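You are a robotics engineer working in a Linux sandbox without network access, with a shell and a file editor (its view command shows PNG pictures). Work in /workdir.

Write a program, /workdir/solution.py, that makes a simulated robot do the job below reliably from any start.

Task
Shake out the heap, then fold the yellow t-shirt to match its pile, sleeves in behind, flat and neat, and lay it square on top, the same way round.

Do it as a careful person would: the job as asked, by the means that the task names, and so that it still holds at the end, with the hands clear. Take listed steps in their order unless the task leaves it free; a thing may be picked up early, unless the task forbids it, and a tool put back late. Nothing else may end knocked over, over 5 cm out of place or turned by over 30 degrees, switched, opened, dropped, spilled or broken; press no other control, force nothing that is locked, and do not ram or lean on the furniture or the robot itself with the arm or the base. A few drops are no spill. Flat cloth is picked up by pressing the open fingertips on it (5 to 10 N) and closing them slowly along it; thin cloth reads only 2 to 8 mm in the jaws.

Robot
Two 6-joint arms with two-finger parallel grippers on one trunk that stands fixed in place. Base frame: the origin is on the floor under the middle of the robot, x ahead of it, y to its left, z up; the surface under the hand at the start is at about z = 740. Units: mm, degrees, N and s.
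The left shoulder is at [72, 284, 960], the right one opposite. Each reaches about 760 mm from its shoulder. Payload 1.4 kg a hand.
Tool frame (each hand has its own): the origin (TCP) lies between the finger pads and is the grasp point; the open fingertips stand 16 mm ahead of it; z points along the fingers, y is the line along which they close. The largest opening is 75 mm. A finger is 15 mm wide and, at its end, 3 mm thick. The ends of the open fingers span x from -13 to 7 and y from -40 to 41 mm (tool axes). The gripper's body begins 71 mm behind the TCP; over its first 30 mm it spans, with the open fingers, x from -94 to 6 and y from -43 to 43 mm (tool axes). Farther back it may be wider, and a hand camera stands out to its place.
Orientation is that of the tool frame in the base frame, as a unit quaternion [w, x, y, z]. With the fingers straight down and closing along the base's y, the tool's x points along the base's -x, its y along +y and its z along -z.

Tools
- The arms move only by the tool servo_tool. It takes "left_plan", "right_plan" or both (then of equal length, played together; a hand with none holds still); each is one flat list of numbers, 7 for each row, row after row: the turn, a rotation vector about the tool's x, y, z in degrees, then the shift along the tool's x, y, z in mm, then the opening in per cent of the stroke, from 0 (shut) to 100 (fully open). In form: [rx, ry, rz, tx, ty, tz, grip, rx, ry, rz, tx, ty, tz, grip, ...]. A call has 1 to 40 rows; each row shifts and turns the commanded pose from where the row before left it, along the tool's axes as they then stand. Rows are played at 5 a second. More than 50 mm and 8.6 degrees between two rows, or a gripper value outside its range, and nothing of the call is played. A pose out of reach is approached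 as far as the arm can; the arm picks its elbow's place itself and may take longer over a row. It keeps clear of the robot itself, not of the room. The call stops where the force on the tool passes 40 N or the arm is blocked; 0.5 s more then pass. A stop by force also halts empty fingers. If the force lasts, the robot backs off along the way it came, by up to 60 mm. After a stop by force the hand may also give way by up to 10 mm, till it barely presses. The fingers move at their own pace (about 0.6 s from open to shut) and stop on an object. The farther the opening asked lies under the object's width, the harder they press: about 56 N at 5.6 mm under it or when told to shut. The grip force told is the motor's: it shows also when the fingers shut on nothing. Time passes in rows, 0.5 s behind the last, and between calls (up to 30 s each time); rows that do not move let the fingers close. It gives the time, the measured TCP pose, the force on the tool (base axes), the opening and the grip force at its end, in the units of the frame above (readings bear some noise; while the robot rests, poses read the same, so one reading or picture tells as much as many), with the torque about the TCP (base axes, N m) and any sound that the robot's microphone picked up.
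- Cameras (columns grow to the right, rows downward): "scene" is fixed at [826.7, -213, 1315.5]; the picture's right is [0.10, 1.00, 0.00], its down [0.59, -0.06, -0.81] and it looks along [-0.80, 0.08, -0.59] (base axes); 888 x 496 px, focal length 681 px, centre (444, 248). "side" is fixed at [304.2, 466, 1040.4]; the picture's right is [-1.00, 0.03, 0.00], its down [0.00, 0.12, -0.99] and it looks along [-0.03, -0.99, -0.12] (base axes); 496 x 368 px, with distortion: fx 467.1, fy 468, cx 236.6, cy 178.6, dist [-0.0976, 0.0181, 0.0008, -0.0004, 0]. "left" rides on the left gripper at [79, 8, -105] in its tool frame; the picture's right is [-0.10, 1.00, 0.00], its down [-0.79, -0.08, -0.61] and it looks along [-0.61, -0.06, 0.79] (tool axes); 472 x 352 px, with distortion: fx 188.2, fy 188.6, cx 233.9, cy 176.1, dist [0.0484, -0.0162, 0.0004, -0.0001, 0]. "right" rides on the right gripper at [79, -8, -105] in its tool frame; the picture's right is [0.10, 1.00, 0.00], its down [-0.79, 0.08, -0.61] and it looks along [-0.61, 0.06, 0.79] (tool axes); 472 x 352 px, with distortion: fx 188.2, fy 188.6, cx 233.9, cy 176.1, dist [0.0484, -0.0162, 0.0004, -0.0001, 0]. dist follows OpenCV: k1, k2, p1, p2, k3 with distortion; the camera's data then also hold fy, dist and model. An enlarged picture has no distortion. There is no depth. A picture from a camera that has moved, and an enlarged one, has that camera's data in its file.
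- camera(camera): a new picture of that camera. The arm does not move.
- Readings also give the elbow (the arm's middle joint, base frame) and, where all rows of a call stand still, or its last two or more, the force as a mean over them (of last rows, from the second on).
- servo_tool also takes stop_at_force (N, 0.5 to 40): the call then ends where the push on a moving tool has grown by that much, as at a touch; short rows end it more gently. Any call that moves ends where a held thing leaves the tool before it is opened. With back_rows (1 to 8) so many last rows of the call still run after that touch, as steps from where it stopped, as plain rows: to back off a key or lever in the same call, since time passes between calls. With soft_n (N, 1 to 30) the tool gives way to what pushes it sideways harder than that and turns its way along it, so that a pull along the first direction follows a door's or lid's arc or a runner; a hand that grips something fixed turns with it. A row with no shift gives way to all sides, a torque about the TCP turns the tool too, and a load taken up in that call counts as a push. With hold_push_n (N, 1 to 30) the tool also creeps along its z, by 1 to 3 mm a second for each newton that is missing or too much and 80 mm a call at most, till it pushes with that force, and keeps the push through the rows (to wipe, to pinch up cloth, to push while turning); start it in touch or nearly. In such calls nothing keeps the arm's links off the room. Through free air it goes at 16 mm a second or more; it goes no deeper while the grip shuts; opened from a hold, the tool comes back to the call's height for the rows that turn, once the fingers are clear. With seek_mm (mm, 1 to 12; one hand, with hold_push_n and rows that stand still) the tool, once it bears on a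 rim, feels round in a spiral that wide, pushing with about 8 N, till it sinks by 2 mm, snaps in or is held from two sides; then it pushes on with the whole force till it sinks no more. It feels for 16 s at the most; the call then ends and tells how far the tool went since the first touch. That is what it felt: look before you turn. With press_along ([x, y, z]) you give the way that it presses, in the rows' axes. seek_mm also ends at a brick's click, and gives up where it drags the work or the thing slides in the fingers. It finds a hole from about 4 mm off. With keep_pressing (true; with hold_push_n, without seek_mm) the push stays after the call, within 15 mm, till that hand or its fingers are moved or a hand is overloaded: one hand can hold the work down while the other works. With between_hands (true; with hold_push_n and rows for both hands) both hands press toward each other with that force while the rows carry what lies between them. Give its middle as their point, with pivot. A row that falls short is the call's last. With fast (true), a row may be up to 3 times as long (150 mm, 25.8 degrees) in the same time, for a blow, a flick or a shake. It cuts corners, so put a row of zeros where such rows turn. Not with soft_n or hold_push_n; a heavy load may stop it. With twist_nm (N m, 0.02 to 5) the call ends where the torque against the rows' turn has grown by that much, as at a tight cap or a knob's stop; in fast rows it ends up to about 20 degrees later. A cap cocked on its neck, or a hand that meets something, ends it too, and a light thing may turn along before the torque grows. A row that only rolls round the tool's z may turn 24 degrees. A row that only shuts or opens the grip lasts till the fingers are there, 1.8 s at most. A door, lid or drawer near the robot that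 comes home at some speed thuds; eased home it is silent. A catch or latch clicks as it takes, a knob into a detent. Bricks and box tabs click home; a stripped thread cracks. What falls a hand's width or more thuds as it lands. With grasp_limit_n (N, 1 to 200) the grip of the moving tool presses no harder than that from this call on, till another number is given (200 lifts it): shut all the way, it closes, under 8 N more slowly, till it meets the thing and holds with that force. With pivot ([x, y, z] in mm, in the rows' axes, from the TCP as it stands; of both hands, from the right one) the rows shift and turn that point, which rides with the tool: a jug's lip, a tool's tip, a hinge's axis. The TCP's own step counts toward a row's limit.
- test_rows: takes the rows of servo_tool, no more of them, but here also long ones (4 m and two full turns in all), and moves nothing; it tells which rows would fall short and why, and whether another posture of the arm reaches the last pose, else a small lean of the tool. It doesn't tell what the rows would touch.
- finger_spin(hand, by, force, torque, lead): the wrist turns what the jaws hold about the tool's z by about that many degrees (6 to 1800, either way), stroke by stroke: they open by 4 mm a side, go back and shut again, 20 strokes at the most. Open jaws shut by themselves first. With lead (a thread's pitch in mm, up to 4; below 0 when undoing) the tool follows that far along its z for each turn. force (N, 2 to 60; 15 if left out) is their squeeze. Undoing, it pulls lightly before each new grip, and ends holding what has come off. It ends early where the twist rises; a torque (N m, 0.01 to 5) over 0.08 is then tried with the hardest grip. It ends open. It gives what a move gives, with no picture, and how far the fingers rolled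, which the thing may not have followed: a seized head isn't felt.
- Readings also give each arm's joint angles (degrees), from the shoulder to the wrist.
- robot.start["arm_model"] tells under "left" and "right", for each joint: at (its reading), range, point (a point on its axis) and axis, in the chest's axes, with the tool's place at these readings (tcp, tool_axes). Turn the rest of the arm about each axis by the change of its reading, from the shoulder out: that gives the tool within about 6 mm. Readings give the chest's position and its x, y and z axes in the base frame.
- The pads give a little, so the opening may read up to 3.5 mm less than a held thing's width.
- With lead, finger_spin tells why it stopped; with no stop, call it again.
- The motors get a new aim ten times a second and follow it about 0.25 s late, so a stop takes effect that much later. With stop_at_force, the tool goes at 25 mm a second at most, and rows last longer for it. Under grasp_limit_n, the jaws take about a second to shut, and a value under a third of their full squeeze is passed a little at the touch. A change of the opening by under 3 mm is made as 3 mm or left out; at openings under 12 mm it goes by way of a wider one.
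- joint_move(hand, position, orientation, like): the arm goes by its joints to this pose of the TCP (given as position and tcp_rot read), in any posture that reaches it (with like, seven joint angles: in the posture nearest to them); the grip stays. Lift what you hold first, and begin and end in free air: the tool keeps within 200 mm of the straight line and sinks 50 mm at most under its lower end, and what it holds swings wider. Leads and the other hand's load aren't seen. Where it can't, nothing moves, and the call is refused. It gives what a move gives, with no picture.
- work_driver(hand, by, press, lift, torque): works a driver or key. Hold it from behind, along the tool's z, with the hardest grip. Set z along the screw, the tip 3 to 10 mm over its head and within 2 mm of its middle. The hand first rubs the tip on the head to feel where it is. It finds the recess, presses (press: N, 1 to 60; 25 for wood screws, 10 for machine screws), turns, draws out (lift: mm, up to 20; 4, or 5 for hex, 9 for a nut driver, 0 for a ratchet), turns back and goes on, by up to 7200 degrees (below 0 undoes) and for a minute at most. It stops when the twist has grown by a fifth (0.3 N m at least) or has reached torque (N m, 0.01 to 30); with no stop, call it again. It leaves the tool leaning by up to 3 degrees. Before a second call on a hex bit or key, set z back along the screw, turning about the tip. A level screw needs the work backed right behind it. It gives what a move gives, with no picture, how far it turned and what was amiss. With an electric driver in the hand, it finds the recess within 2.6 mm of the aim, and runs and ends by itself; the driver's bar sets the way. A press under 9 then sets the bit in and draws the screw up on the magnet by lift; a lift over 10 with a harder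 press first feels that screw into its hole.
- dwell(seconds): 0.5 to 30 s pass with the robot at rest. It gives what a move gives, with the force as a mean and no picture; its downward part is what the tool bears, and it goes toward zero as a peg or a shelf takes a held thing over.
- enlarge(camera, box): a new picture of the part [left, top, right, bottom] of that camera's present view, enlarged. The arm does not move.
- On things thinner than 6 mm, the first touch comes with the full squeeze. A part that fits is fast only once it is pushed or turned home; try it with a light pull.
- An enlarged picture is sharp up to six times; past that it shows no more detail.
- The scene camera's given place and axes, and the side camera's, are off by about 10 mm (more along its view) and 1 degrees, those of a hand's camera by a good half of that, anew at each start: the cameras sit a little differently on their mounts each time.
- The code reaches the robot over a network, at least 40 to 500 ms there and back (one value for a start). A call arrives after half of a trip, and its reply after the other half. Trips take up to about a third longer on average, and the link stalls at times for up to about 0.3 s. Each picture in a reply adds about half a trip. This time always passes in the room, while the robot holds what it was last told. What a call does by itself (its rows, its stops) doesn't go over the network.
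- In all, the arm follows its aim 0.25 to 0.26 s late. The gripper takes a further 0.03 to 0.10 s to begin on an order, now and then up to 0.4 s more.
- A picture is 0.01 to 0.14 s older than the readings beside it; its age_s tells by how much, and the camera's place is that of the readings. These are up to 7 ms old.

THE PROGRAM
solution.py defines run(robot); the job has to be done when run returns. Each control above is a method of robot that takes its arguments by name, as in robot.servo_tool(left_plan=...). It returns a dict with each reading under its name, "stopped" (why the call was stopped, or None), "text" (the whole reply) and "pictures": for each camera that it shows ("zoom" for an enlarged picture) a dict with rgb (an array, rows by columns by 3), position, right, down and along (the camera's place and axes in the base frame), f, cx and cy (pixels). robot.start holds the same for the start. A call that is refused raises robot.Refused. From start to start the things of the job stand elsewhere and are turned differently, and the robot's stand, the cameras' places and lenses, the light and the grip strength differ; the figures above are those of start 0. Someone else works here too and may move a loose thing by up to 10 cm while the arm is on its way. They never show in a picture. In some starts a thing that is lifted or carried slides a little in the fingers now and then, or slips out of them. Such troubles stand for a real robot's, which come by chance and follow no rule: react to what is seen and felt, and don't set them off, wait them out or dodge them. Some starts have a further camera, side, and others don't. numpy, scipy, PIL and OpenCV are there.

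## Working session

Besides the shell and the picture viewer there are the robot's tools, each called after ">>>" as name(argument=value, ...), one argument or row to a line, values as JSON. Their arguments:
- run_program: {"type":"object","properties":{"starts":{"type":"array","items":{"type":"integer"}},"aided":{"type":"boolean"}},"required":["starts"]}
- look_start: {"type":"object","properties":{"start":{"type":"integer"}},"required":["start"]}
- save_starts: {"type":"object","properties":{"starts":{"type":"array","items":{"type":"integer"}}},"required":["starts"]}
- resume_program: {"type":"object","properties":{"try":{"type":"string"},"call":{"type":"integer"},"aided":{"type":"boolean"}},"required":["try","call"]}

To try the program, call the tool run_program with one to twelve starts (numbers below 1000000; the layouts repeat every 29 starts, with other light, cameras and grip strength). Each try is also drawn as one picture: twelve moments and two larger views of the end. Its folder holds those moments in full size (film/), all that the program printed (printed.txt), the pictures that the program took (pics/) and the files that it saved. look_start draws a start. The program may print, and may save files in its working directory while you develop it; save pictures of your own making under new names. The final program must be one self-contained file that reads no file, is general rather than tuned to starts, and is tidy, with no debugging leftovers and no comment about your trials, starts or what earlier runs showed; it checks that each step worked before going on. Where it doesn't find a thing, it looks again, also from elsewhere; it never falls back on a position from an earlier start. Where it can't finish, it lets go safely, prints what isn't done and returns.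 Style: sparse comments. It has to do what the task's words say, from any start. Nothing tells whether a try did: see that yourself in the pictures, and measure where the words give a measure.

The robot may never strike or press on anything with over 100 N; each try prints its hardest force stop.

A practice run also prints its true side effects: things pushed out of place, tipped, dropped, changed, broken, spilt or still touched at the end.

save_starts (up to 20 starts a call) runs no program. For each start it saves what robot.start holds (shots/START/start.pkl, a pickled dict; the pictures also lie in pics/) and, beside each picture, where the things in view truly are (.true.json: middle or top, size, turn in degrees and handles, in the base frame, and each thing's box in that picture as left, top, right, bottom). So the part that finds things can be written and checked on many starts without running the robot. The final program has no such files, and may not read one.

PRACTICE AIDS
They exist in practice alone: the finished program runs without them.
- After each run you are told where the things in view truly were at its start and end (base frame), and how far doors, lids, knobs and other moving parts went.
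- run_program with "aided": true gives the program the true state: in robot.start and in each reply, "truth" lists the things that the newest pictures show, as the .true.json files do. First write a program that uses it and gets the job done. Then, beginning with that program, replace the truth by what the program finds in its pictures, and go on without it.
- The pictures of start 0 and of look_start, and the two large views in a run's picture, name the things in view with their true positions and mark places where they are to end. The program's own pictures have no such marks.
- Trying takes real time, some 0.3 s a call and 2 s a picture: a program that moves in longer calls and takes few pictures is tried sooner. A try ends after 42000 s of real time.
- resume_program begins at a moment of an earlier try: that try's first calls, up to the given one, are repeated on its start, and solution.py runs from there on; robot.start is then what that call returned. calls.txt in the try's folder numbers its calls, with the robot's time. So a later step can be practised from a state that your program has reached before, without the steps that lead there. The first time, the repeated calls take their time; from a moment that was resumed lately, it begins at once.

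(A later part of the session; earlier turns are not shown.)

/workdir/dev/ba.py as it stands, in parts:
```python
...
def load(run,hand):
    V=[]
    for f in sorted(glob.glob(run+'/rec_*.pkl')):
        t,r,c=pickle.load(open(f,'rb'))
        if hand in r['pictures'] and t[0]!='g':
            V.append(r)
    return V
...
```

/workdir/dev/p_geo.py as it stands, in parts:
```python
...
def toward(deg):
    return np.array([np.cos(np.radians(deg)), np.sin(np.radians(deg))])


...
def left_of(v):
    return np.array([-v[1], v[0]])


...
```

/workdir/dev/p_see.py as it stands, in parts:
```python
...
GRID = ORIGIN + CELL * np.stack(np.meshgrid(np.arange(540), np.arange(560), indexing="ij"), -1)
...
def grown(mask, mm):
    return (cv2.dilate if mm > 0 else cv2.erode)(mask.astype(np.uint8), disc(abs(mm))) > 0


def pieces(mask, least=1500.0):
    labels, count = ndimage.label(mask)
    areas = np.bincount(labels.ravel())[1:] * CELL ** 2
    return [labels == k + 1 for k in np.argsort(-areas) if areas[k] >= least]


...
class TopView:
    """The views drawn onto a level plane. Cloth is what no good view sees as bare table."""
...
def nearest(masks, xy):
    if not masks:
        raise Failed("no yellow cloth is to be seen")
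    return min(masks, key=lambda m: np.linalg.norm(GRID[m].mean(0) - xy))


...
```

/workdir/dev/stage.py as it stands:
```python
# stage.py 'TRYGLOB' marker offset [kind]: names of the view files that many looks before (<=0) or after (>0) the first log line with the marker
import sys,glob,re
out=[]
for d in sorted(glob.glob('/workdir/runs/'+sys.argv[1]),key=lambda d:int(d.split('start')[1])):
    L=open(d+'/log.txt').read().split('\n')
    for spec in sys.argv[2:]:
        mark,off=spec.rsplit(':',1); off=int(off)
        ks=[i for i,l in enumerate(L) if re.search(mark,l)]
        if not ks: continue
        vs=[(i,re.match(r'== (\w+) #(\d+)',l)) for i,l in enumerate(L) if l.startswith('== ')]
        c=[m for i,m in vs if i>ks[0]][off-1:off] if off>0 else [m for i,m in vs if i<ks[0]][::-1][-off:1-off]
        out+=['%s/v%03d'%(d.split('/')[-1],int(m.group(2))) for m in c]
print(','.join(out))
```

View /workdir/v/a.jpg

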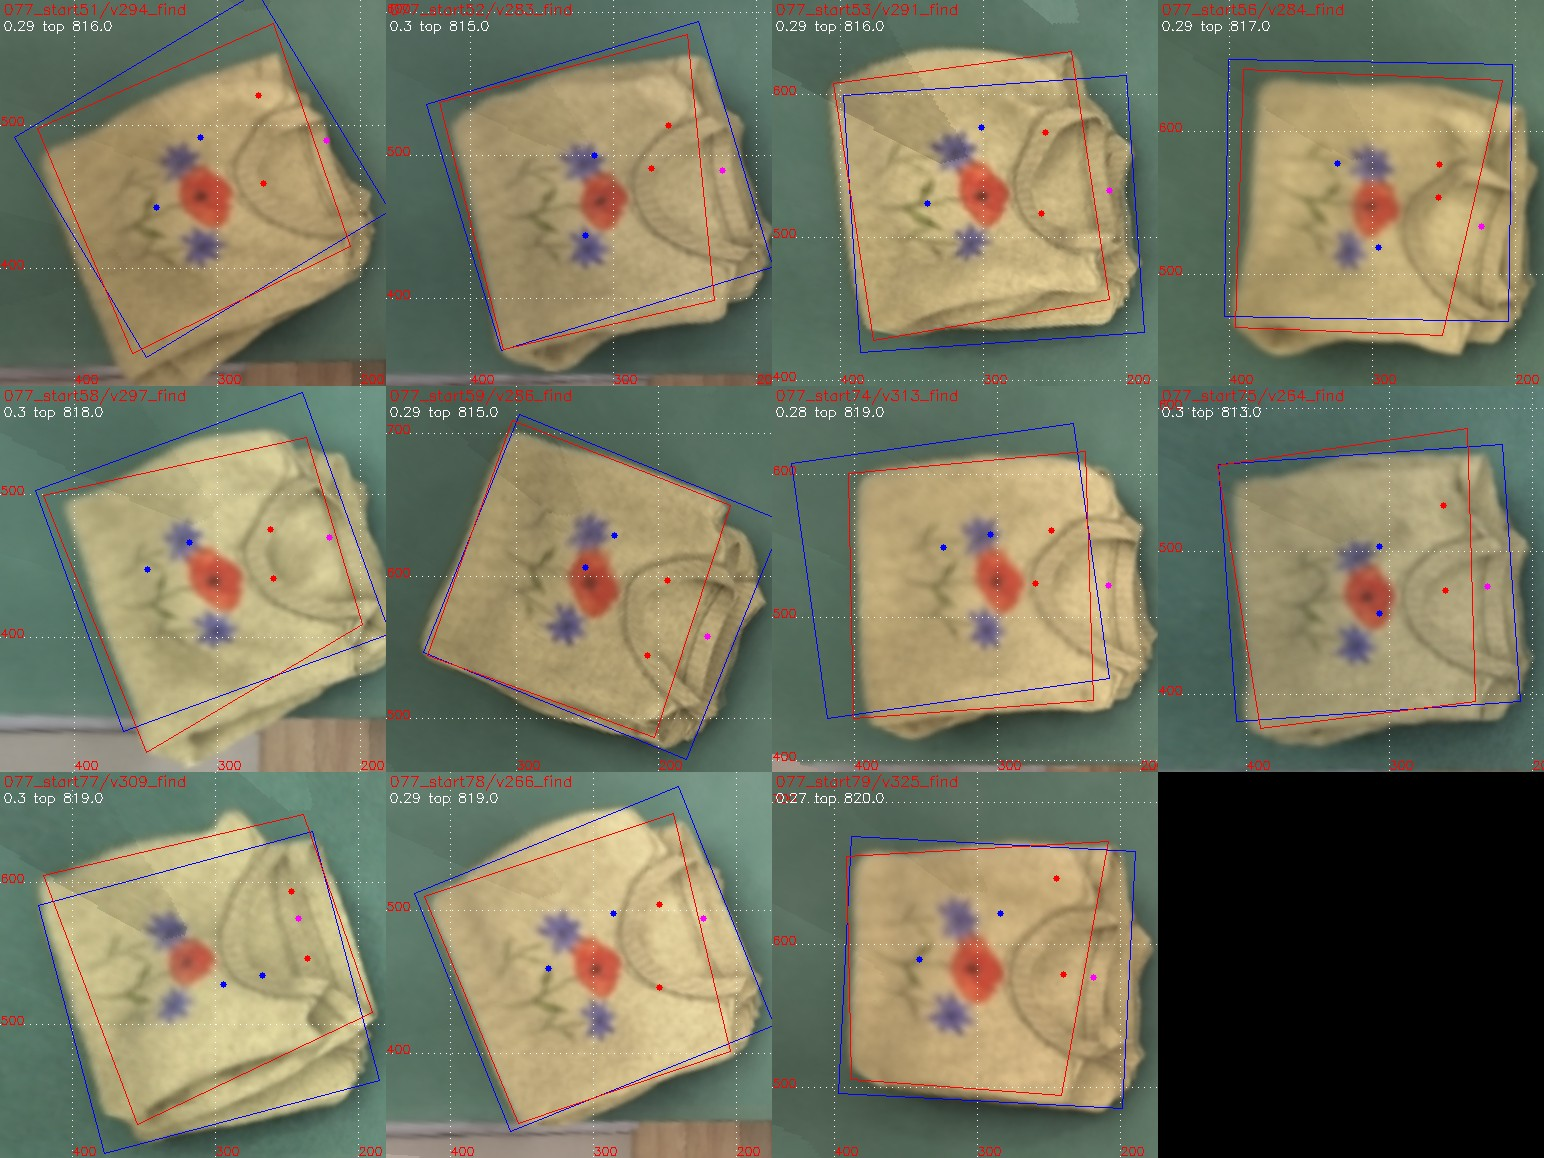

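```bash
cd /workdir/dev && cat > place.py <<'E'
import sys,glob,pickle,re,numpy as np
np.set_printoptions(precision=0,suppress=True,linewidth=200,formatter={'float':lambda x:'%4.0f'%x})
T=lambda u,v:np.array([u+v,u-v])/2**.5
rows=[]
for g in sys.argv[1:]:
  for r in sorted(glob.glob('/workdir/runs/'+g)):
    L=open(r+'/log.txt').read().split('\n'); k=max([i for i,l in enumerate(L) if 'held at [' in l],default=None)
    if k is None: continue
    F=[i for i,l in enumerate(L) if l.startswith('== find')]
    a,b=[i for i in F if i<k][-2:]; c=[i for i in F if i>k][0]
    D=[pickle.load(open(r+'/v%03d_find.pkl'%int(re.match(r'== find #(\d+)',L[i]).group(1)),'rb')) for i in (a,b,c)]
    B=[[float(x) for x in re.findall(r'-?[\d.]+',L[i+1])] for i in (a,b,c)]
    p=D[0]['pile']; an=np.radians(p['yaw']+90); kk=np.array([np.cos(an),np.sin(an)]); M=np.array([[-kk[1],kk[0]],kk])
    loc=lambda q:(np.array(q)[...,:2]-p['centre'][:2])@M.T
    def quad(t):
        C=loc(t['corners']); m=C.mean(0); return C[np.argsort(np.arctan2(*(C-m).T[::-1]))]
    A=loc(T(*B[0][:2])); t=D[1]['truth']['yellow t-shirt']; Bo=loc(T(*B[1][:2]))-quad(t).mean(0)
    moved=loc(D[2]['pile']['centre']); turn=D[2]['pile']['yaw']-p['yaw']
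    Q=quad(D[2]['truth']['yellow t-shirt'])
    hands=[loc(T(*[float(x) for x in re.search(r'uv \[(.*?)\]',l).group(1).split()][:2]))-A for l in L[k+1:k+3]]
    held=[float(x) for x in re.findall(r'-?\d+',L[k])]
    tr=re.findall(r'\((.*?)\)',L[a]); two=[np.array([float(x) for x in s.split(',')]) for s in tr]
    lower=max((loc(T(*x[:2])) for x in two),key=np.linalg.norm)
    print(r[14:],'A-B',A-Bo,'dth %3.0f'%((B[0][2]-(-45-p['yaw'])+180)%360-180),'lower',lower,'moved',moved,'%3.0f'%turn,'hands-held',(hands[0]+hands[1])/2-(np.array(held[:2])+held[2:])/2,'fold',Q[:2].mean(0)-moved+[0,99],'top',Q[2:].mean(0)-moved-[0,99])
E
python3 place.py '067_*' '076_*' '077_*'
```

```text
067_start29 A-B [  -3   -8] dth  -1 lower [   6  -10] moved [   3   -5]   1 hands-held [  12   -3] fold [  -5    4] top [  -5  -23]
067_start31 A-B [   9   -2] dth   0 lower [   2   -6] moved [   0    0]   0 hands-held [   4   -3] fold [  -2    5] top [   3   -9]
067_start32 A-B [  -2  -11] dth   0 lower [   5   -6] moved [   6   -8]   1 hands-held [   6   -5] fold [  -3    9] top [  16   -3]
067_start35 A-B [   4   -9] dth   1 lower [   7   -6] moved [  -1   -1]   0 hands-held [  15   -0] fold [  -1   10] top [  13  -27]
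067_start37 A-B [   8   -2] dth   1 lower [  30  -26] moved [   0    0]   0 hands-held [   9    1] fold [  17   10] top [  27   -3]
067_start38 A-B [   6    2] dth   0 lower [   6   -8] moved [   3   -6]   1 hands-held [  10    1] fold [   2   16] top [  36   -2]
067_start39 A-B [   3   -4] dth  -1 lower [   6   -7] moved [   0    0]   0 hands-held [   4    2] fold [   7    9] top [  36   -6]
067_start42 A-B [   2    3] dth  -1 lower [   7   -6] moved [  -1   -1]   0 hands-held [   4   -3] fold [  -1    8] top [   7    2]
067_start44 A-B [  -6  -10] dth   0 lower [  -1  -12] moved [  -0   -1]   0 hands-held [   6    2] fold [  -1   10] top [ -32  -31]
067_start45 A-B [   2  -10] dth  -1 lower [   7   -5] moved [   0    0]   0 hands-held [   9   -4] fold [   8    4] top [  12  -31]
067_start48 A-B [  -3   -3] dth  -1 lower [   3   -6] moved [   0    0]   0 hands-held [   5    5] fold [ -11   17] top [  15  -17]
067_start50 A-B [   5    5] dth   1 lower [   7   -6] moved [   3   -6]   0 hands-held [  11    1] fold [   7   15] top [  -6  -14]
076_start30 A-B [   1   -9] dth   0 lower [   3   -8] moved [   0    0]   0 hands-held [   8    1] fold [  -8   21] top [ -14   14]
076_start33 A-B [   3    3] dth   0 lower [   6   -5] moved [   1   -0]   0 hands-held [   5   -1] fold [  -3    2] top [  22   -8]
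076_start34 A-B [   2    2] dth  -1 lower [   7   -7] moved [   0    0]   0 hands-held [   6    5] fold [  -4   18] top [  -1    7]
076_start36 A-B [  -0   -7] dth   0 lower [   9   -6] moved [   0    0]   0 hands-held [   8   -1] fold [   5   10] top [  34    1]
076_start40 A-B [-108  173] dth   6 lower [   3   -9] moved [   1   -4]  -1 hands-held [ 117 -177] fold [ -19   12] top [  -7  -23]
076_start41 A-B [  -0   -9] dth   0 lower [   8   -7] moved [   8  -11]   2 hands-held [   6   -2] fold [  -2   10] top [  -6  -23]
076_start43 A-B [  -2   -2] dth   0 lower [   7   -7] moved [   0    0]   0 hands-held [   8    2] fold [  -3    4] top [  -1   -6]
076_start46 A-B [   3   -7] dth   1 lower [   9   -6] moved [   0    0]   0 hands-held [   6   -1] fold [  -3   18] top [ -28    5]
076_start47 A-B [  -0   -2] dth   1 lower [   7   -6] moved [   0    0]   0 hands-held [  10    3] fold [   2   11] top [ -17    3]
076_start55 A-B [  -8    2] dth  -2 lower [   5   -7] moved [   0    0]   0 hands-held [   2    5] fold [  -5   15] top [ -13    0]
076_start57 A-B [  10   -4] dth   1 lower [   8   -7] moved [   0    0]   0 hands-held [   6   -3] fold [   1   11] top [  10  -19]
077_start51 A-B [  -2   -1] dth  -2 lower [  -0   -9] moved [   0    0]   0 hands-held [   8   -1] fold [   2    5] top [ -16  -19]
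077_start52 A-B [  -2   -5] dth  -1 lower [   7   -4] moved [   0    0]   0 hands-held [   6   -4] fold [  -0    5] top [  -8  -28]
077_start53 A-B [   3   -7] dth   0 lower [   6   -7] moved [   0    0]   0 hands-held [   8   -4] fold [   8    1] top [  22  -29]
077_start56 A-B [  -2    2] dth   0 lower [   1   -7] moved [   0    0]   0 hands-held [  13   -2] fold [  -7    9] top [ -11  -26]
077_start58 A-B [  -7   -6] dth   0 lower [   8   -6] moved [   3   -4]   0 hands-held [  11   -6] fold [ -12    7] top [  -8  -12]
077_start59 A-B [  -3    3] dth   0 lower [   0   -9] moved [   0    0]   0 hands-held [   2   -4] fold [  -3   -0] top [   1  -32]
077_start74 A-B [  -3   -8] dth  -1 lower [   6   -5] moved [   3  -22]   1 hands-held [   2   -7] fold [  -9   28] top [ -15   -3]
077_start75 A-B [  -1   -8] dth   1 lower [   6   -7] moved [   0    0]   0 hands-held [   8   -5] fold [  -4    7] top [   8  -27]
077_start77 A-B [   2    4] dth   0 lower [   9   -6] moved [   0    0]   0 hands-held [   8    2] fold [  16   17] top [  30    3]
077_start78 A-B [  -7   -8] dth  -1 lower [   9   -6] moved [   0    0]   0 hands-held [   3   -6] fold [  -1    6] top [ -11  -22]
077_start79 A-B [   1   -8] dth   1 lower [   4   -7] moved [   0    0]   0 hands-held [   9   -7] fold [  -2    2] top [   6  -31]
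```

```bash
cd /workdir/dev && cat > place2.py <<'E'
from ld import *
import re
np.set_printoptions(precision=0,suppress=True,linewidth=200,formatter={'float':lambda x:'%4.0f'%x})
rows=[]
for g in sys.argv[1:]:
  for r in sorted(glob.glob('/workdir/runs/'+g)):
    L=open(r+'/log.txt').read().split('\n'); k=max([i for i,l in enumerate(L) if 'held at [' in l],default=None)
    if k is None or r.endswith('076_start40'): continue
    F=[i for i,l in enumerate(L) if l.startswith('== find')]
    a,b=[i for i in F if i<k][-2:]; c=[i for i in F if i>k][0]
    D=[load(r+'/v%03d_find.pkl'%int(re.match(r'== find #(\d+)',L[i]).group(1))) for i in (a,b,c)]
    B=[[float(x) for x in re.findall(r'-?[\d.]+',L[i+1])] for i in (a,b,c)]
    p=D[2]['pile']; kk=toward(p['yaw']+90); M=np.array([left_of(kk),kk])
    mid=T(*B[0][:2])+np.array(p['centre'][:2])-D[0]['pile']['centre'][:2]
    top=TopView(D[2]['views'],56); m=nearest(pieces(grown(grown(top.cloth,-8),8),12000),mid)
    P=(GRID[m]-mid)@M.T
    ext=lambda ax,lo,hi:np.percentile(P[(P[:,1-ax]>lo)&(P[:,1-ax]<hi),ax],[0.5,99.5])
    t=D[2]['truth']['yellow t-shirt']; loc=lambda q:(np.array(q)[...,:2]-p['centre'][:2])@M.T
    C=loc(t['corners'])
    lat=((T(*B[1][:2])-mid)@M.T)[0]
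    e=np.r_[-P[:,0].min()-90,P[:,0].max()-90,-P[:,1].min()-99.5,P[:,1].max()-99.5]; ec=np.r_[-C[:,0].min()-90,C[:,0].max()-90,-C[:,1].min()-99.5,C[:,1].max()-99.5]
    red=(GRID[top.red&m].mean(0)-mid)@M.T
    print(r[14:],'turn %3.0f lat %4.0f'%(B[0][2]-B[1][2],lat),'seen',e,'corners',ec,'mid fold/top',np.array([ext(0,-75,-35).mean(),ext(0,20,60).mean()]),'red',red,'cog',loc(t['centre']),'neck',loc(t['neck']))
    rows.append([B[0][2]-B[1][2],lat,*e,*ec,ext(0,-75,-35).mean(),ext(0,20,60).mean(),*red,*loc(t['centre']),*loc(t['neck'])])
R=np.array(rows); print(R.mean(0)); print(R.std(0)); np.save('place2.npy',R)
E
python3 place2.py '067_*' '076_*' '077_*'
```

```text
067_start29 turn  -1 lat  -41 seen [  13   18    5    3] corners [   9   -5   -3   -7] mid fold/top [   0    2] red [  11  -10] cog [   1  -12] neck [  -5   74]
067_start31 turn   3 lat    4 seen [   4   -1    4    8] corners [  -4   -9   -5   -6] mid fold/top [  -4    0] red [  20  -20] cog [  -1  -14] neck [   1   78]
067_start32 turn -10 lat  -64 seen [   4    9   -5    8] corners [   2   -0   -6    4] mid fold/top [   2    2] red [   3   -6] cog [   1  -10] neck [ -11   81]
067_start35 turn  -7 lat  -30 seen [   9   20   14    7] corners [   1   17   -7  -22] mid fold/top [   6   11] red [  44  -16] cog [   7  -14] neck [  27   74]
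067_start37 turn -14 lat  -80 seen [   6   23   -7    9] corners [ -19   14   -9   -2] mid fold/top [   4    5] red [  28   -1] cog [  21  -11] neck [  22   76]
067_start38 turn -10 lat  -71 seen [   5   21  -11   12] corners [  -5   13   -8    7] mid fold/top [   7    5] red [  13    4] cog [   8   -6] neck [   0   95]
067_start39 turn -10 lat  -56 seen [   4   23    1    4] corners [ -12    5   -3   -0] mid fold/top [   7   10] red [  29  -10] cog [  12  -16] neck [  25   81]
067_start42 turn -13 lat  -55 seen [   1    7    8    8] corners [  -6   -3   -7    4] mid fold/top [   3    3] red [   9  -21] cog [  -1  -12] neck [  -9   66]
067_start44 turn -23 lat -125 seen [  22    2    7   -1] corners [  23  -12   -2  -10] mid fold/top [  -3  -14] red [   8   -4] cog [ -12  -14] neck [ -29   82]
067_start45 turn  -8 lat  -49 seen [  -0   15   -0    3] corners [  -9   16   -3  -15] mid fold/top [   9    5] red [  18  -10] cog [  11  -11] neck [  -2   84]
067_start48 turn -21 lat  -93 seen [   5   18   -9   14] corners [  -7   19   -9  -17] mid fold/top [  -2    7] red [  -0    8] cog [   1    1] neck [   2   87]
067_start50 turn -17 lat  -93 seen [   2   -1   -7   13] corners [  -1   -8   -5    8] mid fold/top [   0   -2] red [  -0   -4] cog [   2   -2] neck [ -17   79]
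076_start30 turn  -4 lat  -20 seen [  10   24   -8   32] corners [   4  -11  -20   28] mid fold/top [  -1    6] red [  -4   39] cog [   2    6] neck [  -3  108]
076_start33 turn   0 lat  -58 seen [   2   17    5    2] corners [  -6    8   -1   -3] mid fold/top [   2    8] red [  20  -23] cog [   4  -17] neck [  -1   67]
076_start34 turn -11 lat  -43 seen [   7    1    1   15] corners [  -3  -11  -16    9] mid fold/top [  -3   -2] red [  17  -11] cog [  -2  -13] neck [   0   80]
076_start36 turn  -4 lat  -28 seen [  -3   17   -5   10] corners [ -14    9   -9    6] mid fold/top [   5   10] red [  22  -16] cog [   8   -9] neck [   0   88]
076_start41 turn  -3 lat  -32 seen [  10    9    7    6] corners [   6   -4   -6   -8] mid fold/top [  -1    0] red [   3   -7] cog [   0  -11] neck [ -17   79]
076_start43 turn -11 lat  -62 seen [  13    5   11    1] corners [  -2   -8   -4   -6] mid fold/top [   0   -7] red [  -3  -21] cog [  -7  -17] neck [ -33   76]
076_start46 turn  -8 lat  -41 seen [  28    4   -6   26] corners [  17   -9  -11   22] mid fold/top [  -2  -10] red [   9   -7] cog [  -7   -0] neck [  -8   85]
076_start47 turn  -5 lat  -41 seen [  13    9    6   16] corners [  -6   -7   -9   10] mid fold/top [   1   -1] red [   0  -14] cog [  -2  -13] neck [ -19   75]
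076_start55 turn -22 lat  -96 seen [  20   12   -4    8] corners [  -1  -11  -13    3] mid fold/top [  -3   -7] red [  14   -1] cog [  -1  -11] neck [  18   82]
076_start57 turn -12 lat  -56 seen [   9   11    6   10] corners [  -8    5   -5   -7] mid fold/top [   4    2] red [  -2   12] cog [   4  -10] neck [ -26   88]
077_start51 turn -21 lat -107 seen [  11    6   13    1] corners [   7   -3    7   -2] mid fold/top [  -2   -4] red [  11    3] cog [  -7  -13] neck [ -25   87]
077_start52 turn -16 lat  -63 seen [  14   10    6    2] corners [  10   -1   -1  -10] mid fold/top [  -2   -3] red [   4   -4] cog [  -0  -16] neck [ -15   85]
077_start53 turn -10 lat  -53 seen [  -2   24    5    5] corners [  -8   20    6  -23] mid fold/top [  12    9] red [   9   -1] cog [  16  -19] neck [  11   82]
077_start56 turn  -3 lat  -11 seen [  10    5    8    7] corners [  10   -7   -8   -7] mid fold/top [  -2   -2] red [   6   -7] cog [  -2  -13] neck [ -24   80]
077_start58 turn -12 lat  -64 seen [  21   16    6    0] corners [  19   -6   -4   -8] mid fold/top [  -5    3] red [   8  -16] cog [  -6  -18] neck [ -11   82]
077_start59 turn  -7 lat  -30 seen [   5    5   10    7] corners [   1   -4    3  -27] mid fold/top [  -0    2] red [   5  -10] cog [  -1  -18] neck [  -5   81]
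077_start74 turn  -8 lat  -40 seen [  16   -0  -14   24] corners [  14  -12  -18    6] mid fold/top [  -8   -6] red [  -2   22] cog [  -7    9] neck [ -25  108]
077_start75 turn  -3 lat  -20 seen [   9   16    3    6] corners [   6   13    1  -24] mid fold/top [   0    7] red [   5   -7] cog [   4  -12] neck [  -8   82]
077_start77 turn -15 lat  -68 seen [   3   35   -2   12] corners [ -14   19   -9    7] mid fold/top [  17   16] red [  30   -4] cog [  22   -6] neck [  34   74]
077_start78 turn -16 lat  -78 seen [   7   19   -3    1] corners [   5   -5   -6  -10] mid fold/top [   2    6] red [   1   -0] cog [   0  -12] neck [  -2   81]
077_start79 turn  -8 lat  -40 seen [   1    8    8    7] corners [  -7    6    3  -20] mid fold/top [   1    3] red [   4  -15] cog [   5  -16] neck [   0   74]
[ -10  -55    8   12    2    9    0    1   -6   -4    1    2   10   -5    2  -11   -5   82]
[   6   28    7    9    7    7   10   10    6   12    5    6   11   12    8    7   16    9]
```

```bash
cd /workdir/dev && cat > place3.py <<'E'
import glob,re,numpy as np
np.set_printoptions(precision=2,suppress=True,linewidth=200)
R=np.load('place2.npy'); X=[]; names=[]
for g in ('067_*','076_*','077_*'):
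  for r in sorted(glob.glob('/workdir/runs/'+g)):
    L=open(r+'/log.txt').read().split('\n'); k=max([i for i,l in enumerate(L) if 'held at [' in l],default=None)
    if k is None or r.endswith('076_start40'): continue
    held=[float(x) for x in re.findall(r'-?\d+',L[k])]
    aim=[[float(x) for x in re.findall(r'-?[\d.]+',[l for l in L[:k] if 'aim '+h in l][-1])] for h in('left','right')]
    op=[float(re.search(r'open ([\d.]+)',l).group(1)) for l in L[k+1:k+3]]
    box=[float(x) for x in re.findall(r'-?[\d.]+',[l for l in L[:k] if ' box ' in l][-1])]
    X.append([(held[0]+held[2])/2,(held[1]+held[3])/2,held[3]-held[1],aim[0][1],aim[1][1],aim[0][0],aim[1][0],*op,box[3],box[4],box[5],box[1]]); names.append(r[14:])
X=np.array(X); X=np.c_[X,R[:,:2]]
N='heldlat heldlong heldskew aimLv aimRv aimLu aimRu openL openR width length fill v turn lat'.split()
Y={'fold':R[:,10],'top':R[:,11],'cog':R[:,14],'neck':R[:,16],'along':R[:,15]}
for j,n in enumerate(N): print(n.ljust(9),'mean %6.1f sd %5.1f'%(X[:,j].mean(),X[:,j].std()),*['%s r=%5.2f b=%5.2f'%(k,np.corrcoef(X[:,j],y)[0,1],np.polyfit(X[:,j],y,1)[0]) for k,y in Y.items()],sep=' | ')
E
python3 place3.py
```

```text
heldlat   | mean   -4.7 sd   3.2 | fold r= 0.33 b= 0.51 | top r= 0.11 b= 0.21 | cog r= 0.25 b= 0.60 | neck r= 0.27 b= 1.38 | along r=-0.33 b=-0.68
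heldlong  | mean  -67.3 sd   3.3 | fold r=-0.05 b=-0.08 | top r=-0.18 b=-0.35 | cog r=-0.03 b=-0.07 | neck r= 0.01 b= 0.06 | along r= 0.55 b= 1.12
heldskew  | mean    3.8 sd   7.5 | fold r=-0.08 b=-0.05 | top r=-0.10 b=-0.09 | cog r=-0.12 b=-0.12 | neck r=-0.30 b=-0.66 | along r= 0.36 b= 0.32
aimLv     | mean   -1.1 sd   4.8 | fold r= 0.03 b= 0.03 | top r= 0.03 b= 0.05 | cog r= 0.07 b= 0.11 | neck r=-0.12 b=-0.40 | along r=-0.17 b=-0.24
aimRv     | mean   -0.1 sd   6.3 | fold r= 0.03 b= 0.03 | top r= 0.06 b= 0.06 | cog r=-0.02 b=-0.02 | neck r=-0.13 b=-0.33 | along r=-0.13 b=-0.14
aimLu     | mean    2.2 sd   2.6 | fold r=-0.15 b=-0.29 | top r=-0.36 b=-0.89 | cog r=-0.31 b=-0.92 | neck r=-0.29 b=-1.83 | along r= 0.03 b= 0.07
aimRu     | mean    4.9 sd   4.5 | fold r= 0.19 b= 0.20 | top r= 0.25 b= 0.36 | cog r= 0.16 b= 0.27 | neck r= 0.15 b= 0.53 | along r= 0.04 b= 0.05
openL     | mean    6.2 sd   1.7 | fold r=-0.03 b=-0.07 | top r= 0.14 b= 0.54 | cog r= 0.15 b= 0.69 | neck r= 0.06 b= 0.57 | along r=-0.13 b=-0.51
openR     | mean    4.9 sd   1.5 | fold r= 0.13 b= 0.42 | top r= 0.33 b= 1.37 | cog r= 0.26 b= 1.29 | neck r= 0.04 b= 0.46 | along r=-0.30 b=-1.28
width     | mean  185.2 sd   9.5 | fold r= 0.02 b= 0.01 | top r= 0.09 b= 0.06 | cog r=-0.02 b=-0.01 | neck r= 0.12 b= 0.20 | along r= 0.01 b= 0.01
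length    | mean  188.7 sd   4.6 | fold r= 0.10 b= 0.11 | top r=-0.08 b=-0.11 | cog r= 0.02 b= 0.04 | neck r= 0.04 b= 0.14 | along r=-0.14 b=-0.21
fill      | mean    0.9 sd   0.0 | fold r= 0.10 b=28.31 | top r= 0.05 b=19.76 | cog r=-0.05 b=-22.47 | neck r=-0.19 b=-186.10 | along r=-0.26 b=-102.03
v         | mean  492.3 sd  27.4 | fold r= 0.08 b= 0.02 | top r= 0.15 b= 0.03 | cog r= 0.25 b= 0.07 | neck r= 0.36 b= 0.21 | along r= 0.23 b= 0.06
turn      | mean  -10.0 sd   6.4 | fold r= 0.02 b= 0.02 | top r= 0.28 b= 0.28 | cog r= 0.09 b= 0.11 | neck r=-0.00 b=-0.00 | along r=-0.07 b=-0.07
lat       | mean  -54.7 sd  27.9 | fold r=-0.02 b=-0.00 | top r= 0.26 b= 0.06 | cog r= 0.08 b= 0.02 | neck r= 0.05 b= 0.03 | along r=-0.00 b=-0.00
```

```bash
cd /workdir/dev && python3 tp.py $(python3 stage.py '077_start*' '^halved:2') 4 28 125 0.65
```

```text
(no output)
```

View /workdir/v/a.jpg

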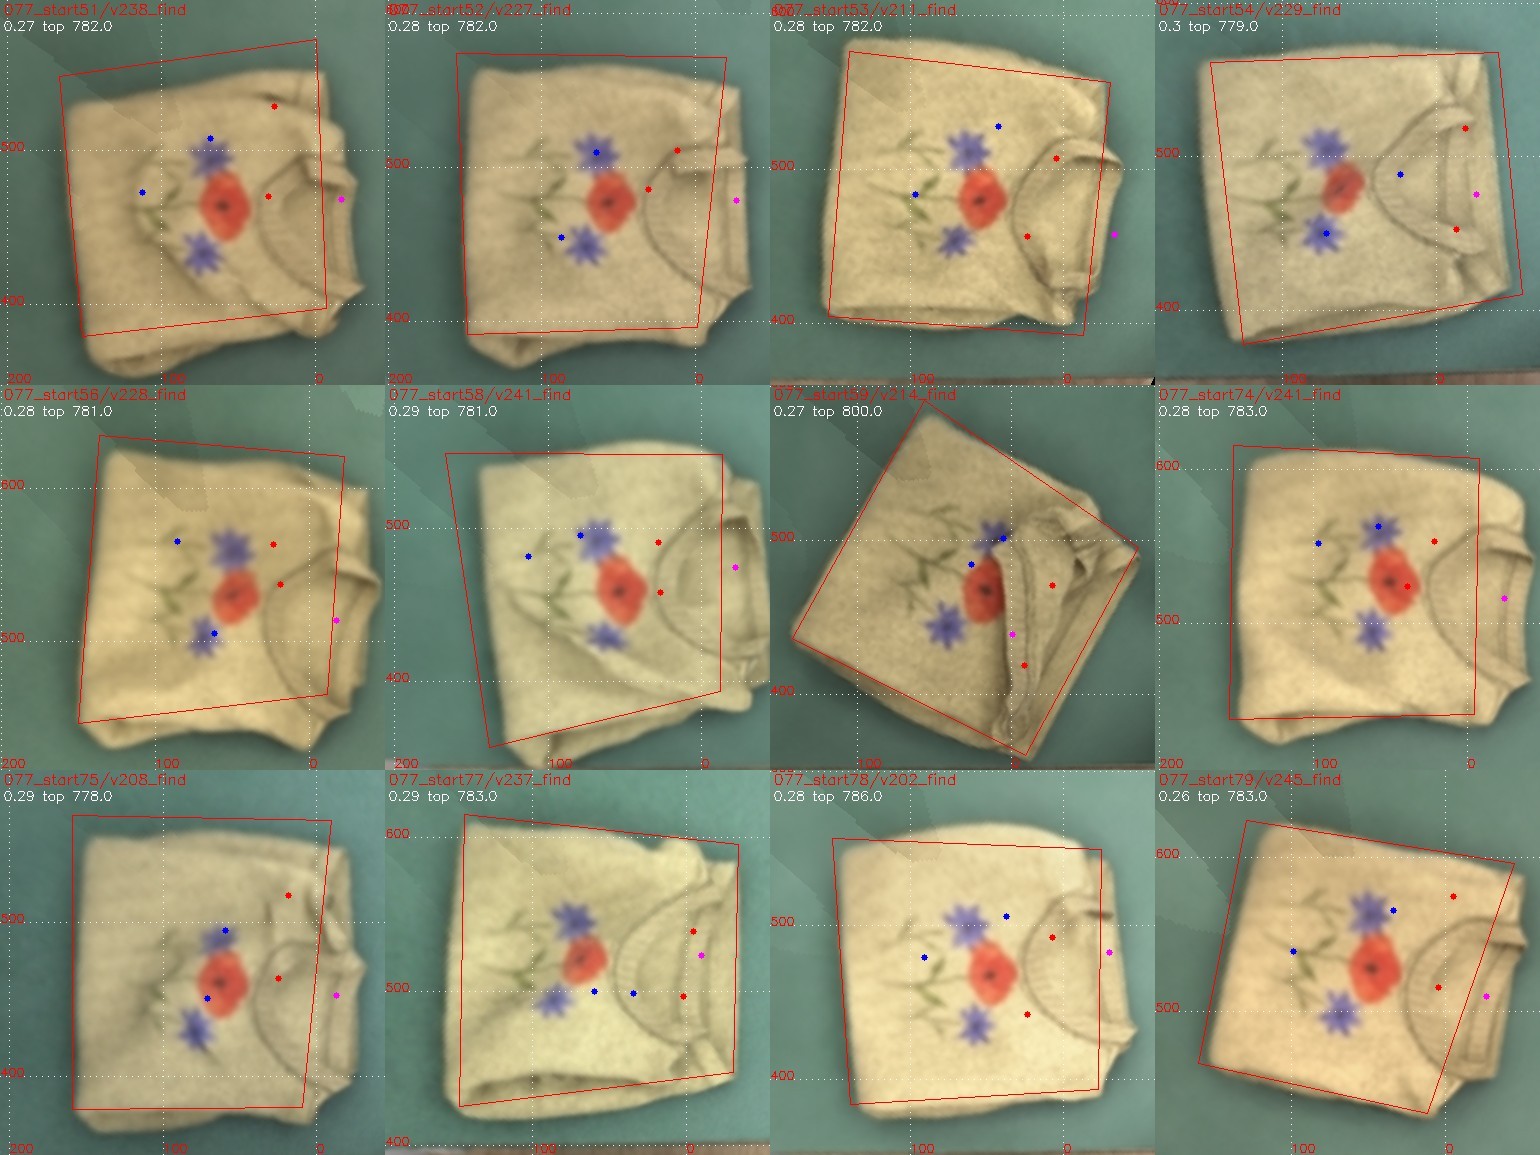

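View /workdir/runs/077_start77/film.png

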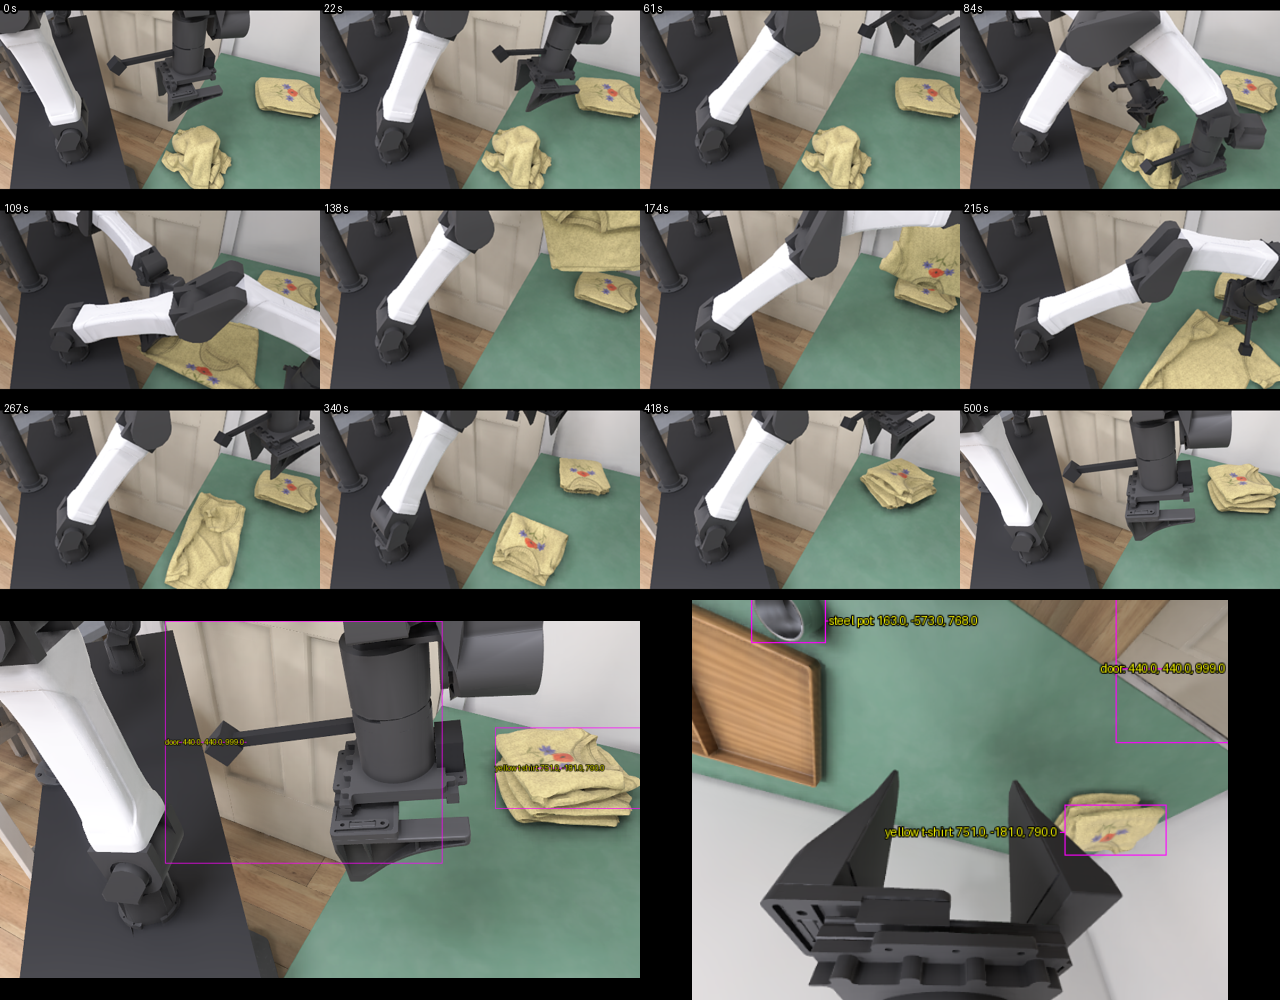

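```bash
cd /workdir/dev && python3 tp.py $(python3 stage.py '077_start*' '^halved:0') 4 10 235 1.22; grep -A12 " half " ../runs/077_start59/log.txt | cut -c1-130; grep -h " half " ../runs/077_*/log.txt
```

```text
    half 380.49 [368. 532.] [371. 530.] [39.  4.] (32, 386) (42, 502)
halved   #201 t=273.3 l uv [ 14. 393. 773.] err [ 0.  6. 13.] F [ 0. -0.  0.] open 1.8 st [32. -0. 13.]
halved   #201 t=273.3 r uv [ 16. 513. 762.] err [4. 3. 2.] F [0. 0. 1.] open 3.2 st [ 8.  0. 91.]
== shirt #210 t=284 real 1785 top 800.0 open 0.27
== find #214 t=287 real 1788 top 800.0 open 0.27 (484, 619, 96) (489, 613, 98)
    box [ 32. 472.] theta 208 [184. 181.] fill 0.97
    pack 0.97 [ 5. -9.] 198 [-12.  -1.]
== find #218 t=291 real 1792 top 800.0 open 0.27 (484, 619, 96) (489, 613, 98)
    box [487. 610.] theta 96 [162. 193.] fill 0.94
on pile  #220 t=295.5 r uv [449. 590. 779.] err [15.  9. 41.] F [-0.  0.  3.] open 0.0 st [58.  0. 90.]
drawn    #222 t=300.4 r uv [249. 440. 774.] err [19. 19. 37.] F [1. 2. 3.] open 0.0 st [58.  0. 90.]
== find #227 t=306 real 1816 top 800.0 open 0.27 (286, 472, 93) (291, 466, 95)
    box [286. 464.] theta 92 [160. 187.] fill 0.95
    half 380.92 [360. 517.] [371. 523.] [73. -1.] (33, 379) (33, 487)
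    half 375.2 [378. 541.] [386. 544.] [72. -3.] (32, 400) (32, 512)
    half 383.04 [399. 561.] [398. 562.] [79. -3.] (32, 420) (39, 526)
    half 380.43 [392. 559.] [394. 558.] [81. -5.] (31, 419) (44, 538)
    half 380.2 [424. 586.] [431. 590.] [76. -4.] (37, 442) (27, 555)
    half 371.83 [370. 539.] [374. 540.] [66. -1.] (32, 389) (26, 511)
    half 380.49 [368. 532.] [371. 530.] [39.  4.] (32, 386) (42, 502)
    half 382.06 [427. 586.] [430. 586.] [100.  -5.] (36, 450) (23, 563)
    half 381.33 [367. 530.] [366. 534.] [75. -2.] (34, 387) (47, 503)
    half 377.8 [436. 602.] [438. 599.] [87. -9.] (27, 457) (41, 599)
    half 378.04 [379. 547.] [387. 544.] [77. -2.] (33, 399) (38, 517)
    half 381.84 [429. 583.] [436. 587.] [90.  0.] (36, 449) (32, 582)
```

View /workdir/v/a.jpg

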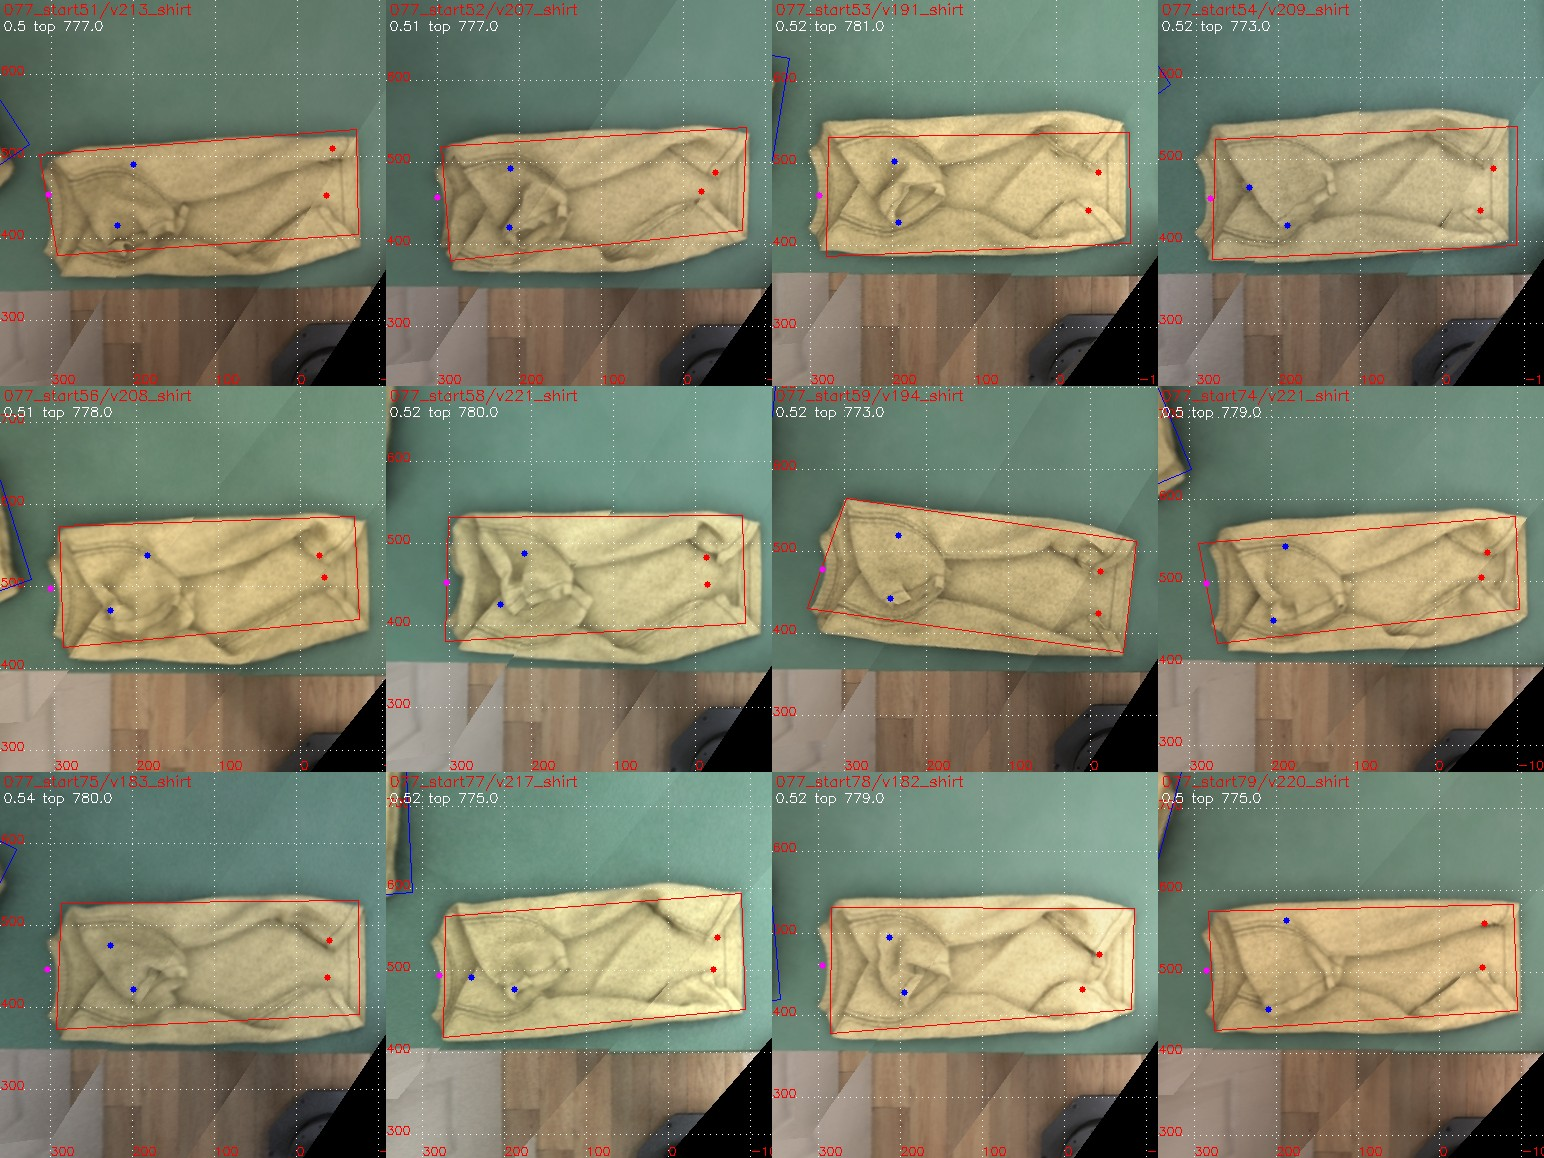

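```bash
cd /workdir/runs; for d in 076_* 077_*; do echo -n "${d:4} "; grep -B10 -A2 " half " $d/log.txt | tail -13 | awk '/ box /{printf "th%s ",$(NF-4)} /^pressed.* r uv/{sub(/.*r uv/,"R"); sub(/err.*open/,"open"); printf "%s ",$0} /^halved.* r uv/{sub(/.*r uv/,"->"); sub(/err.*open/,"open"); printf "%s ",$0} /^halved.* l uv/{sub(/.*st/,"L"); printf "%s ",$0}' | tr -s ' '; grep -A6 "^halved.* r uv" $d/log.txt | grep " box " | tail -1 | tr -s ' '; done
```

```text
start30 th351 R [308. 496. 746.] open 46.8 st [21. 4. 11.] L [48. -0. -0.] -> [ 15. 526. 765.] open 3.2 st [ 16. 8. -26.]  box [481. 611.] theta 95 [162. 193.] fill 0.94
start33 R [304. 494. 747.] open 35.0 st [ 6. 21. 100.] L [48. 0. 0.] -> [ 16. 523. 764.] open 2.4 st [-8. 40. 52.]  box [467. 585.] theta 56 [165. 194.] fill 0.94
start34 th350 R [294. 571. 747.] open 46.9 st [20. -8. -2.] L [ 72. -16. 104.] -> [ 28. 628. 762.] open 3.0 st [ 32. 24. -13.]  box [458. 589.] theta 87 [164. 195.] fill 0.94
start36 th353 R [301. 502. 748.] open 35.0 st [ 4. 8. 93.] L [48. 8. -0.] -> [ 19. 530. 766.] open 2.6 st [ 8. 32. 52.]  box [475. 629.] theta 117 [161. 187.] fill 0.95
start40 th353 R [294. 500. 748.] open 34.2 st [ 3. 11. 86.] L [48. -8. 0.] -> [ 8. 521. 762.] open 1.9 st [ 8. 32. 52.]  box [507. 555.] theta 97 [169. 195.] fill 0.95
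start41 R [294. 505. 746.] open 33.0 st [ 4. 4. 87.] L [40. -8. 0.] -> [ 22. 521. 765.] open 2.9 st [ 8. 32. 52.]  box [451. 490.] theta 89 [159. 188.] fill 0.95
start43 th351 R [291. 493. 744.] open 35.8 st [ 4. 12. 91.] L [48. -0. -0.] -> [ 20. 523. 765.] open 1.9 st [ 0. 40. 52.]  box [483. 535.] theta 82 [164. 195.] fill 0.94
start46 th353 R [288. 503. 745.] open 36.7 st [ 3. 7. 84.] L [40. -0. -0.] -> [ 23. 529. 765.] open 2.0 st [ 8. 32. 52.]  box [466. 537.] theta 117 [151. 187.] fill 0.95
start47 th353 R [279. 501. 745.] open 34.1 st [ 1. 15. 85.] L [48. -0. -0.] -> [ 15. 530. 765.] open 1.8 st [-0. 40. 52.]  box [445. 512.] theta 101 [164. 192.] fill 0.95
start49 R [298. 485. 748.] open 35.1 st [ 5. 24. 92.] R [298. 484. 747.] open 35.1 st [ 2. 24. 92.] L [48. -0. -0.] -> [ 30. 519. 765.] open 2.0 st [ 8. 40. 65.]  box [448. 505.] theta 90 [163. 193.] fill 0.95
start55 R [298. 536. 747.] open 47.2 st [ 16. -11. 10.] L [64. 8. 13.] -> [ 33. 595. 765.] open 2.0 st [32. 16. 0.]  box [466. 610.] theta 82 [163. 194.] fill 0.94
start57 R [329. 494. 748.] open 38.8 st [ 8. 17. 103.] L [40. 0. 13.] -> [ 16. 507. 764.] open 2.8 st [-0. -0. 78.]  box [479. 506.] theta 94 [160. 192.] fill 0.95
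start51 R [299. 493. 746.] open 33.7 st [ 4. 24. 100.] R [299. 492. 746.] open 34.0 st [ 3. 24. 100.] L [40. -0. -0.] -> [ 22. 498. 763.] open 4.1 st [-8. 40. 52.]  box [458. 517.] theta 55 [166. 196.] fill 0.95
start52 th358 R [286. 513. 746.] open 37.4 st [ 5. 24. 96.] L [40. -0. -0.] -> [ 14. 520. 764.] open 2.6 st [-8. 48. 39.]  box [500. 531.] theta 91 [161. 191.] fill 0.94
start53 th358 R [282. 534. 745.] open 41.0 st [ 6. 20. 102.] L [40. -0. -0.] -> [ 21. 530. 764.] open 2.7 st [-8. 32. 52.]  box [440. 549.] theta 99 [162. 192.] fill 0.94
start54 th356 R [284. 526. 746.] open 38.4 st [ 1. 7. -103.] L [48. 0. 13.] -> [ 40. 539. 765.] open 2.0 st [ 16. 24. -104.]  box [475. 614.] theta 55 [168. 198.] fill 0.94
start56 th357 R [291. 557. 747.] open 41.0 st [ 9. 20. 107.] L [56. 8. -0.] -> [ 13. 568. 766.] open 3.1 st [-8. 32. 52.]  box [441. 564.] theta 72 [165. 197.] fill 0.95
start58 th359 R [291. 520. 747.] open 37.8 st [ 5. 20. 97.] L [40. -8. -0.] -> [ 9. 525. 764.] open 2.0 st [-0. 32. 65.]  box [464. 644.] theta 92 [166. 198.] fill 0.94
start59 th6 R [300. 547. 747.] open 40.2 st [ 10. 20. 108.] L [32. -0. 13.] -> [ 16. 513. 762.] open 3.2 st [ 8. 0. 91.]  box [487. 610.] theta 96 [162. 193.] fill 0.94
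start74 th357 R [265. 554. 744.] open 38.9 st [ 5. 20. 97.] L [56. 8. 0.] -> [ 4. 564. 768.] open 2.4 st [-16. 32. 39.]  box [404. 686.] theta 67 [164. 194.] fill 0.94
start75 R [280. 506. 746.] open 37.9 st [ 3. 16. 89.] R [282. 505. 746.] open 38.1 st [ 0. 16. 89.] L [40. -0. 13.] -> [ 30. 512. 764.] open 5.1 st [ 8. 32. 65.]  box [464. 530.] theta 117 [161. 187.] fill 0.95
start77 th354 R [283. 566. 747.] open 54.3 st [15. -8. 11.] L [56. 8. 0.] -> [ 36. 608. 762.] open 2.9 st [32. 16. -0.]  box [410. 682.] theta 86 [162. 194.] fill 0.94
start78 th359 R [282. 524. 747.] open 40.2 st [ 5. 20. 95.] L [40. -0. -0.] -> [ 24. 524. 767.] open 2.4 st [-8. 40. 52.]  box [444. 500.] theta 84 [161. 191.] fill 0.94
start79 R [275. 567. 745.] open 53.5 st [15. -7. 9.] L [48. 8. 13.] -> [ 15. 601. 766.] open 2.3 st [32. 24. -0.]  box [423. 675.] theta 108 [161. 192.] fill 0.95
```

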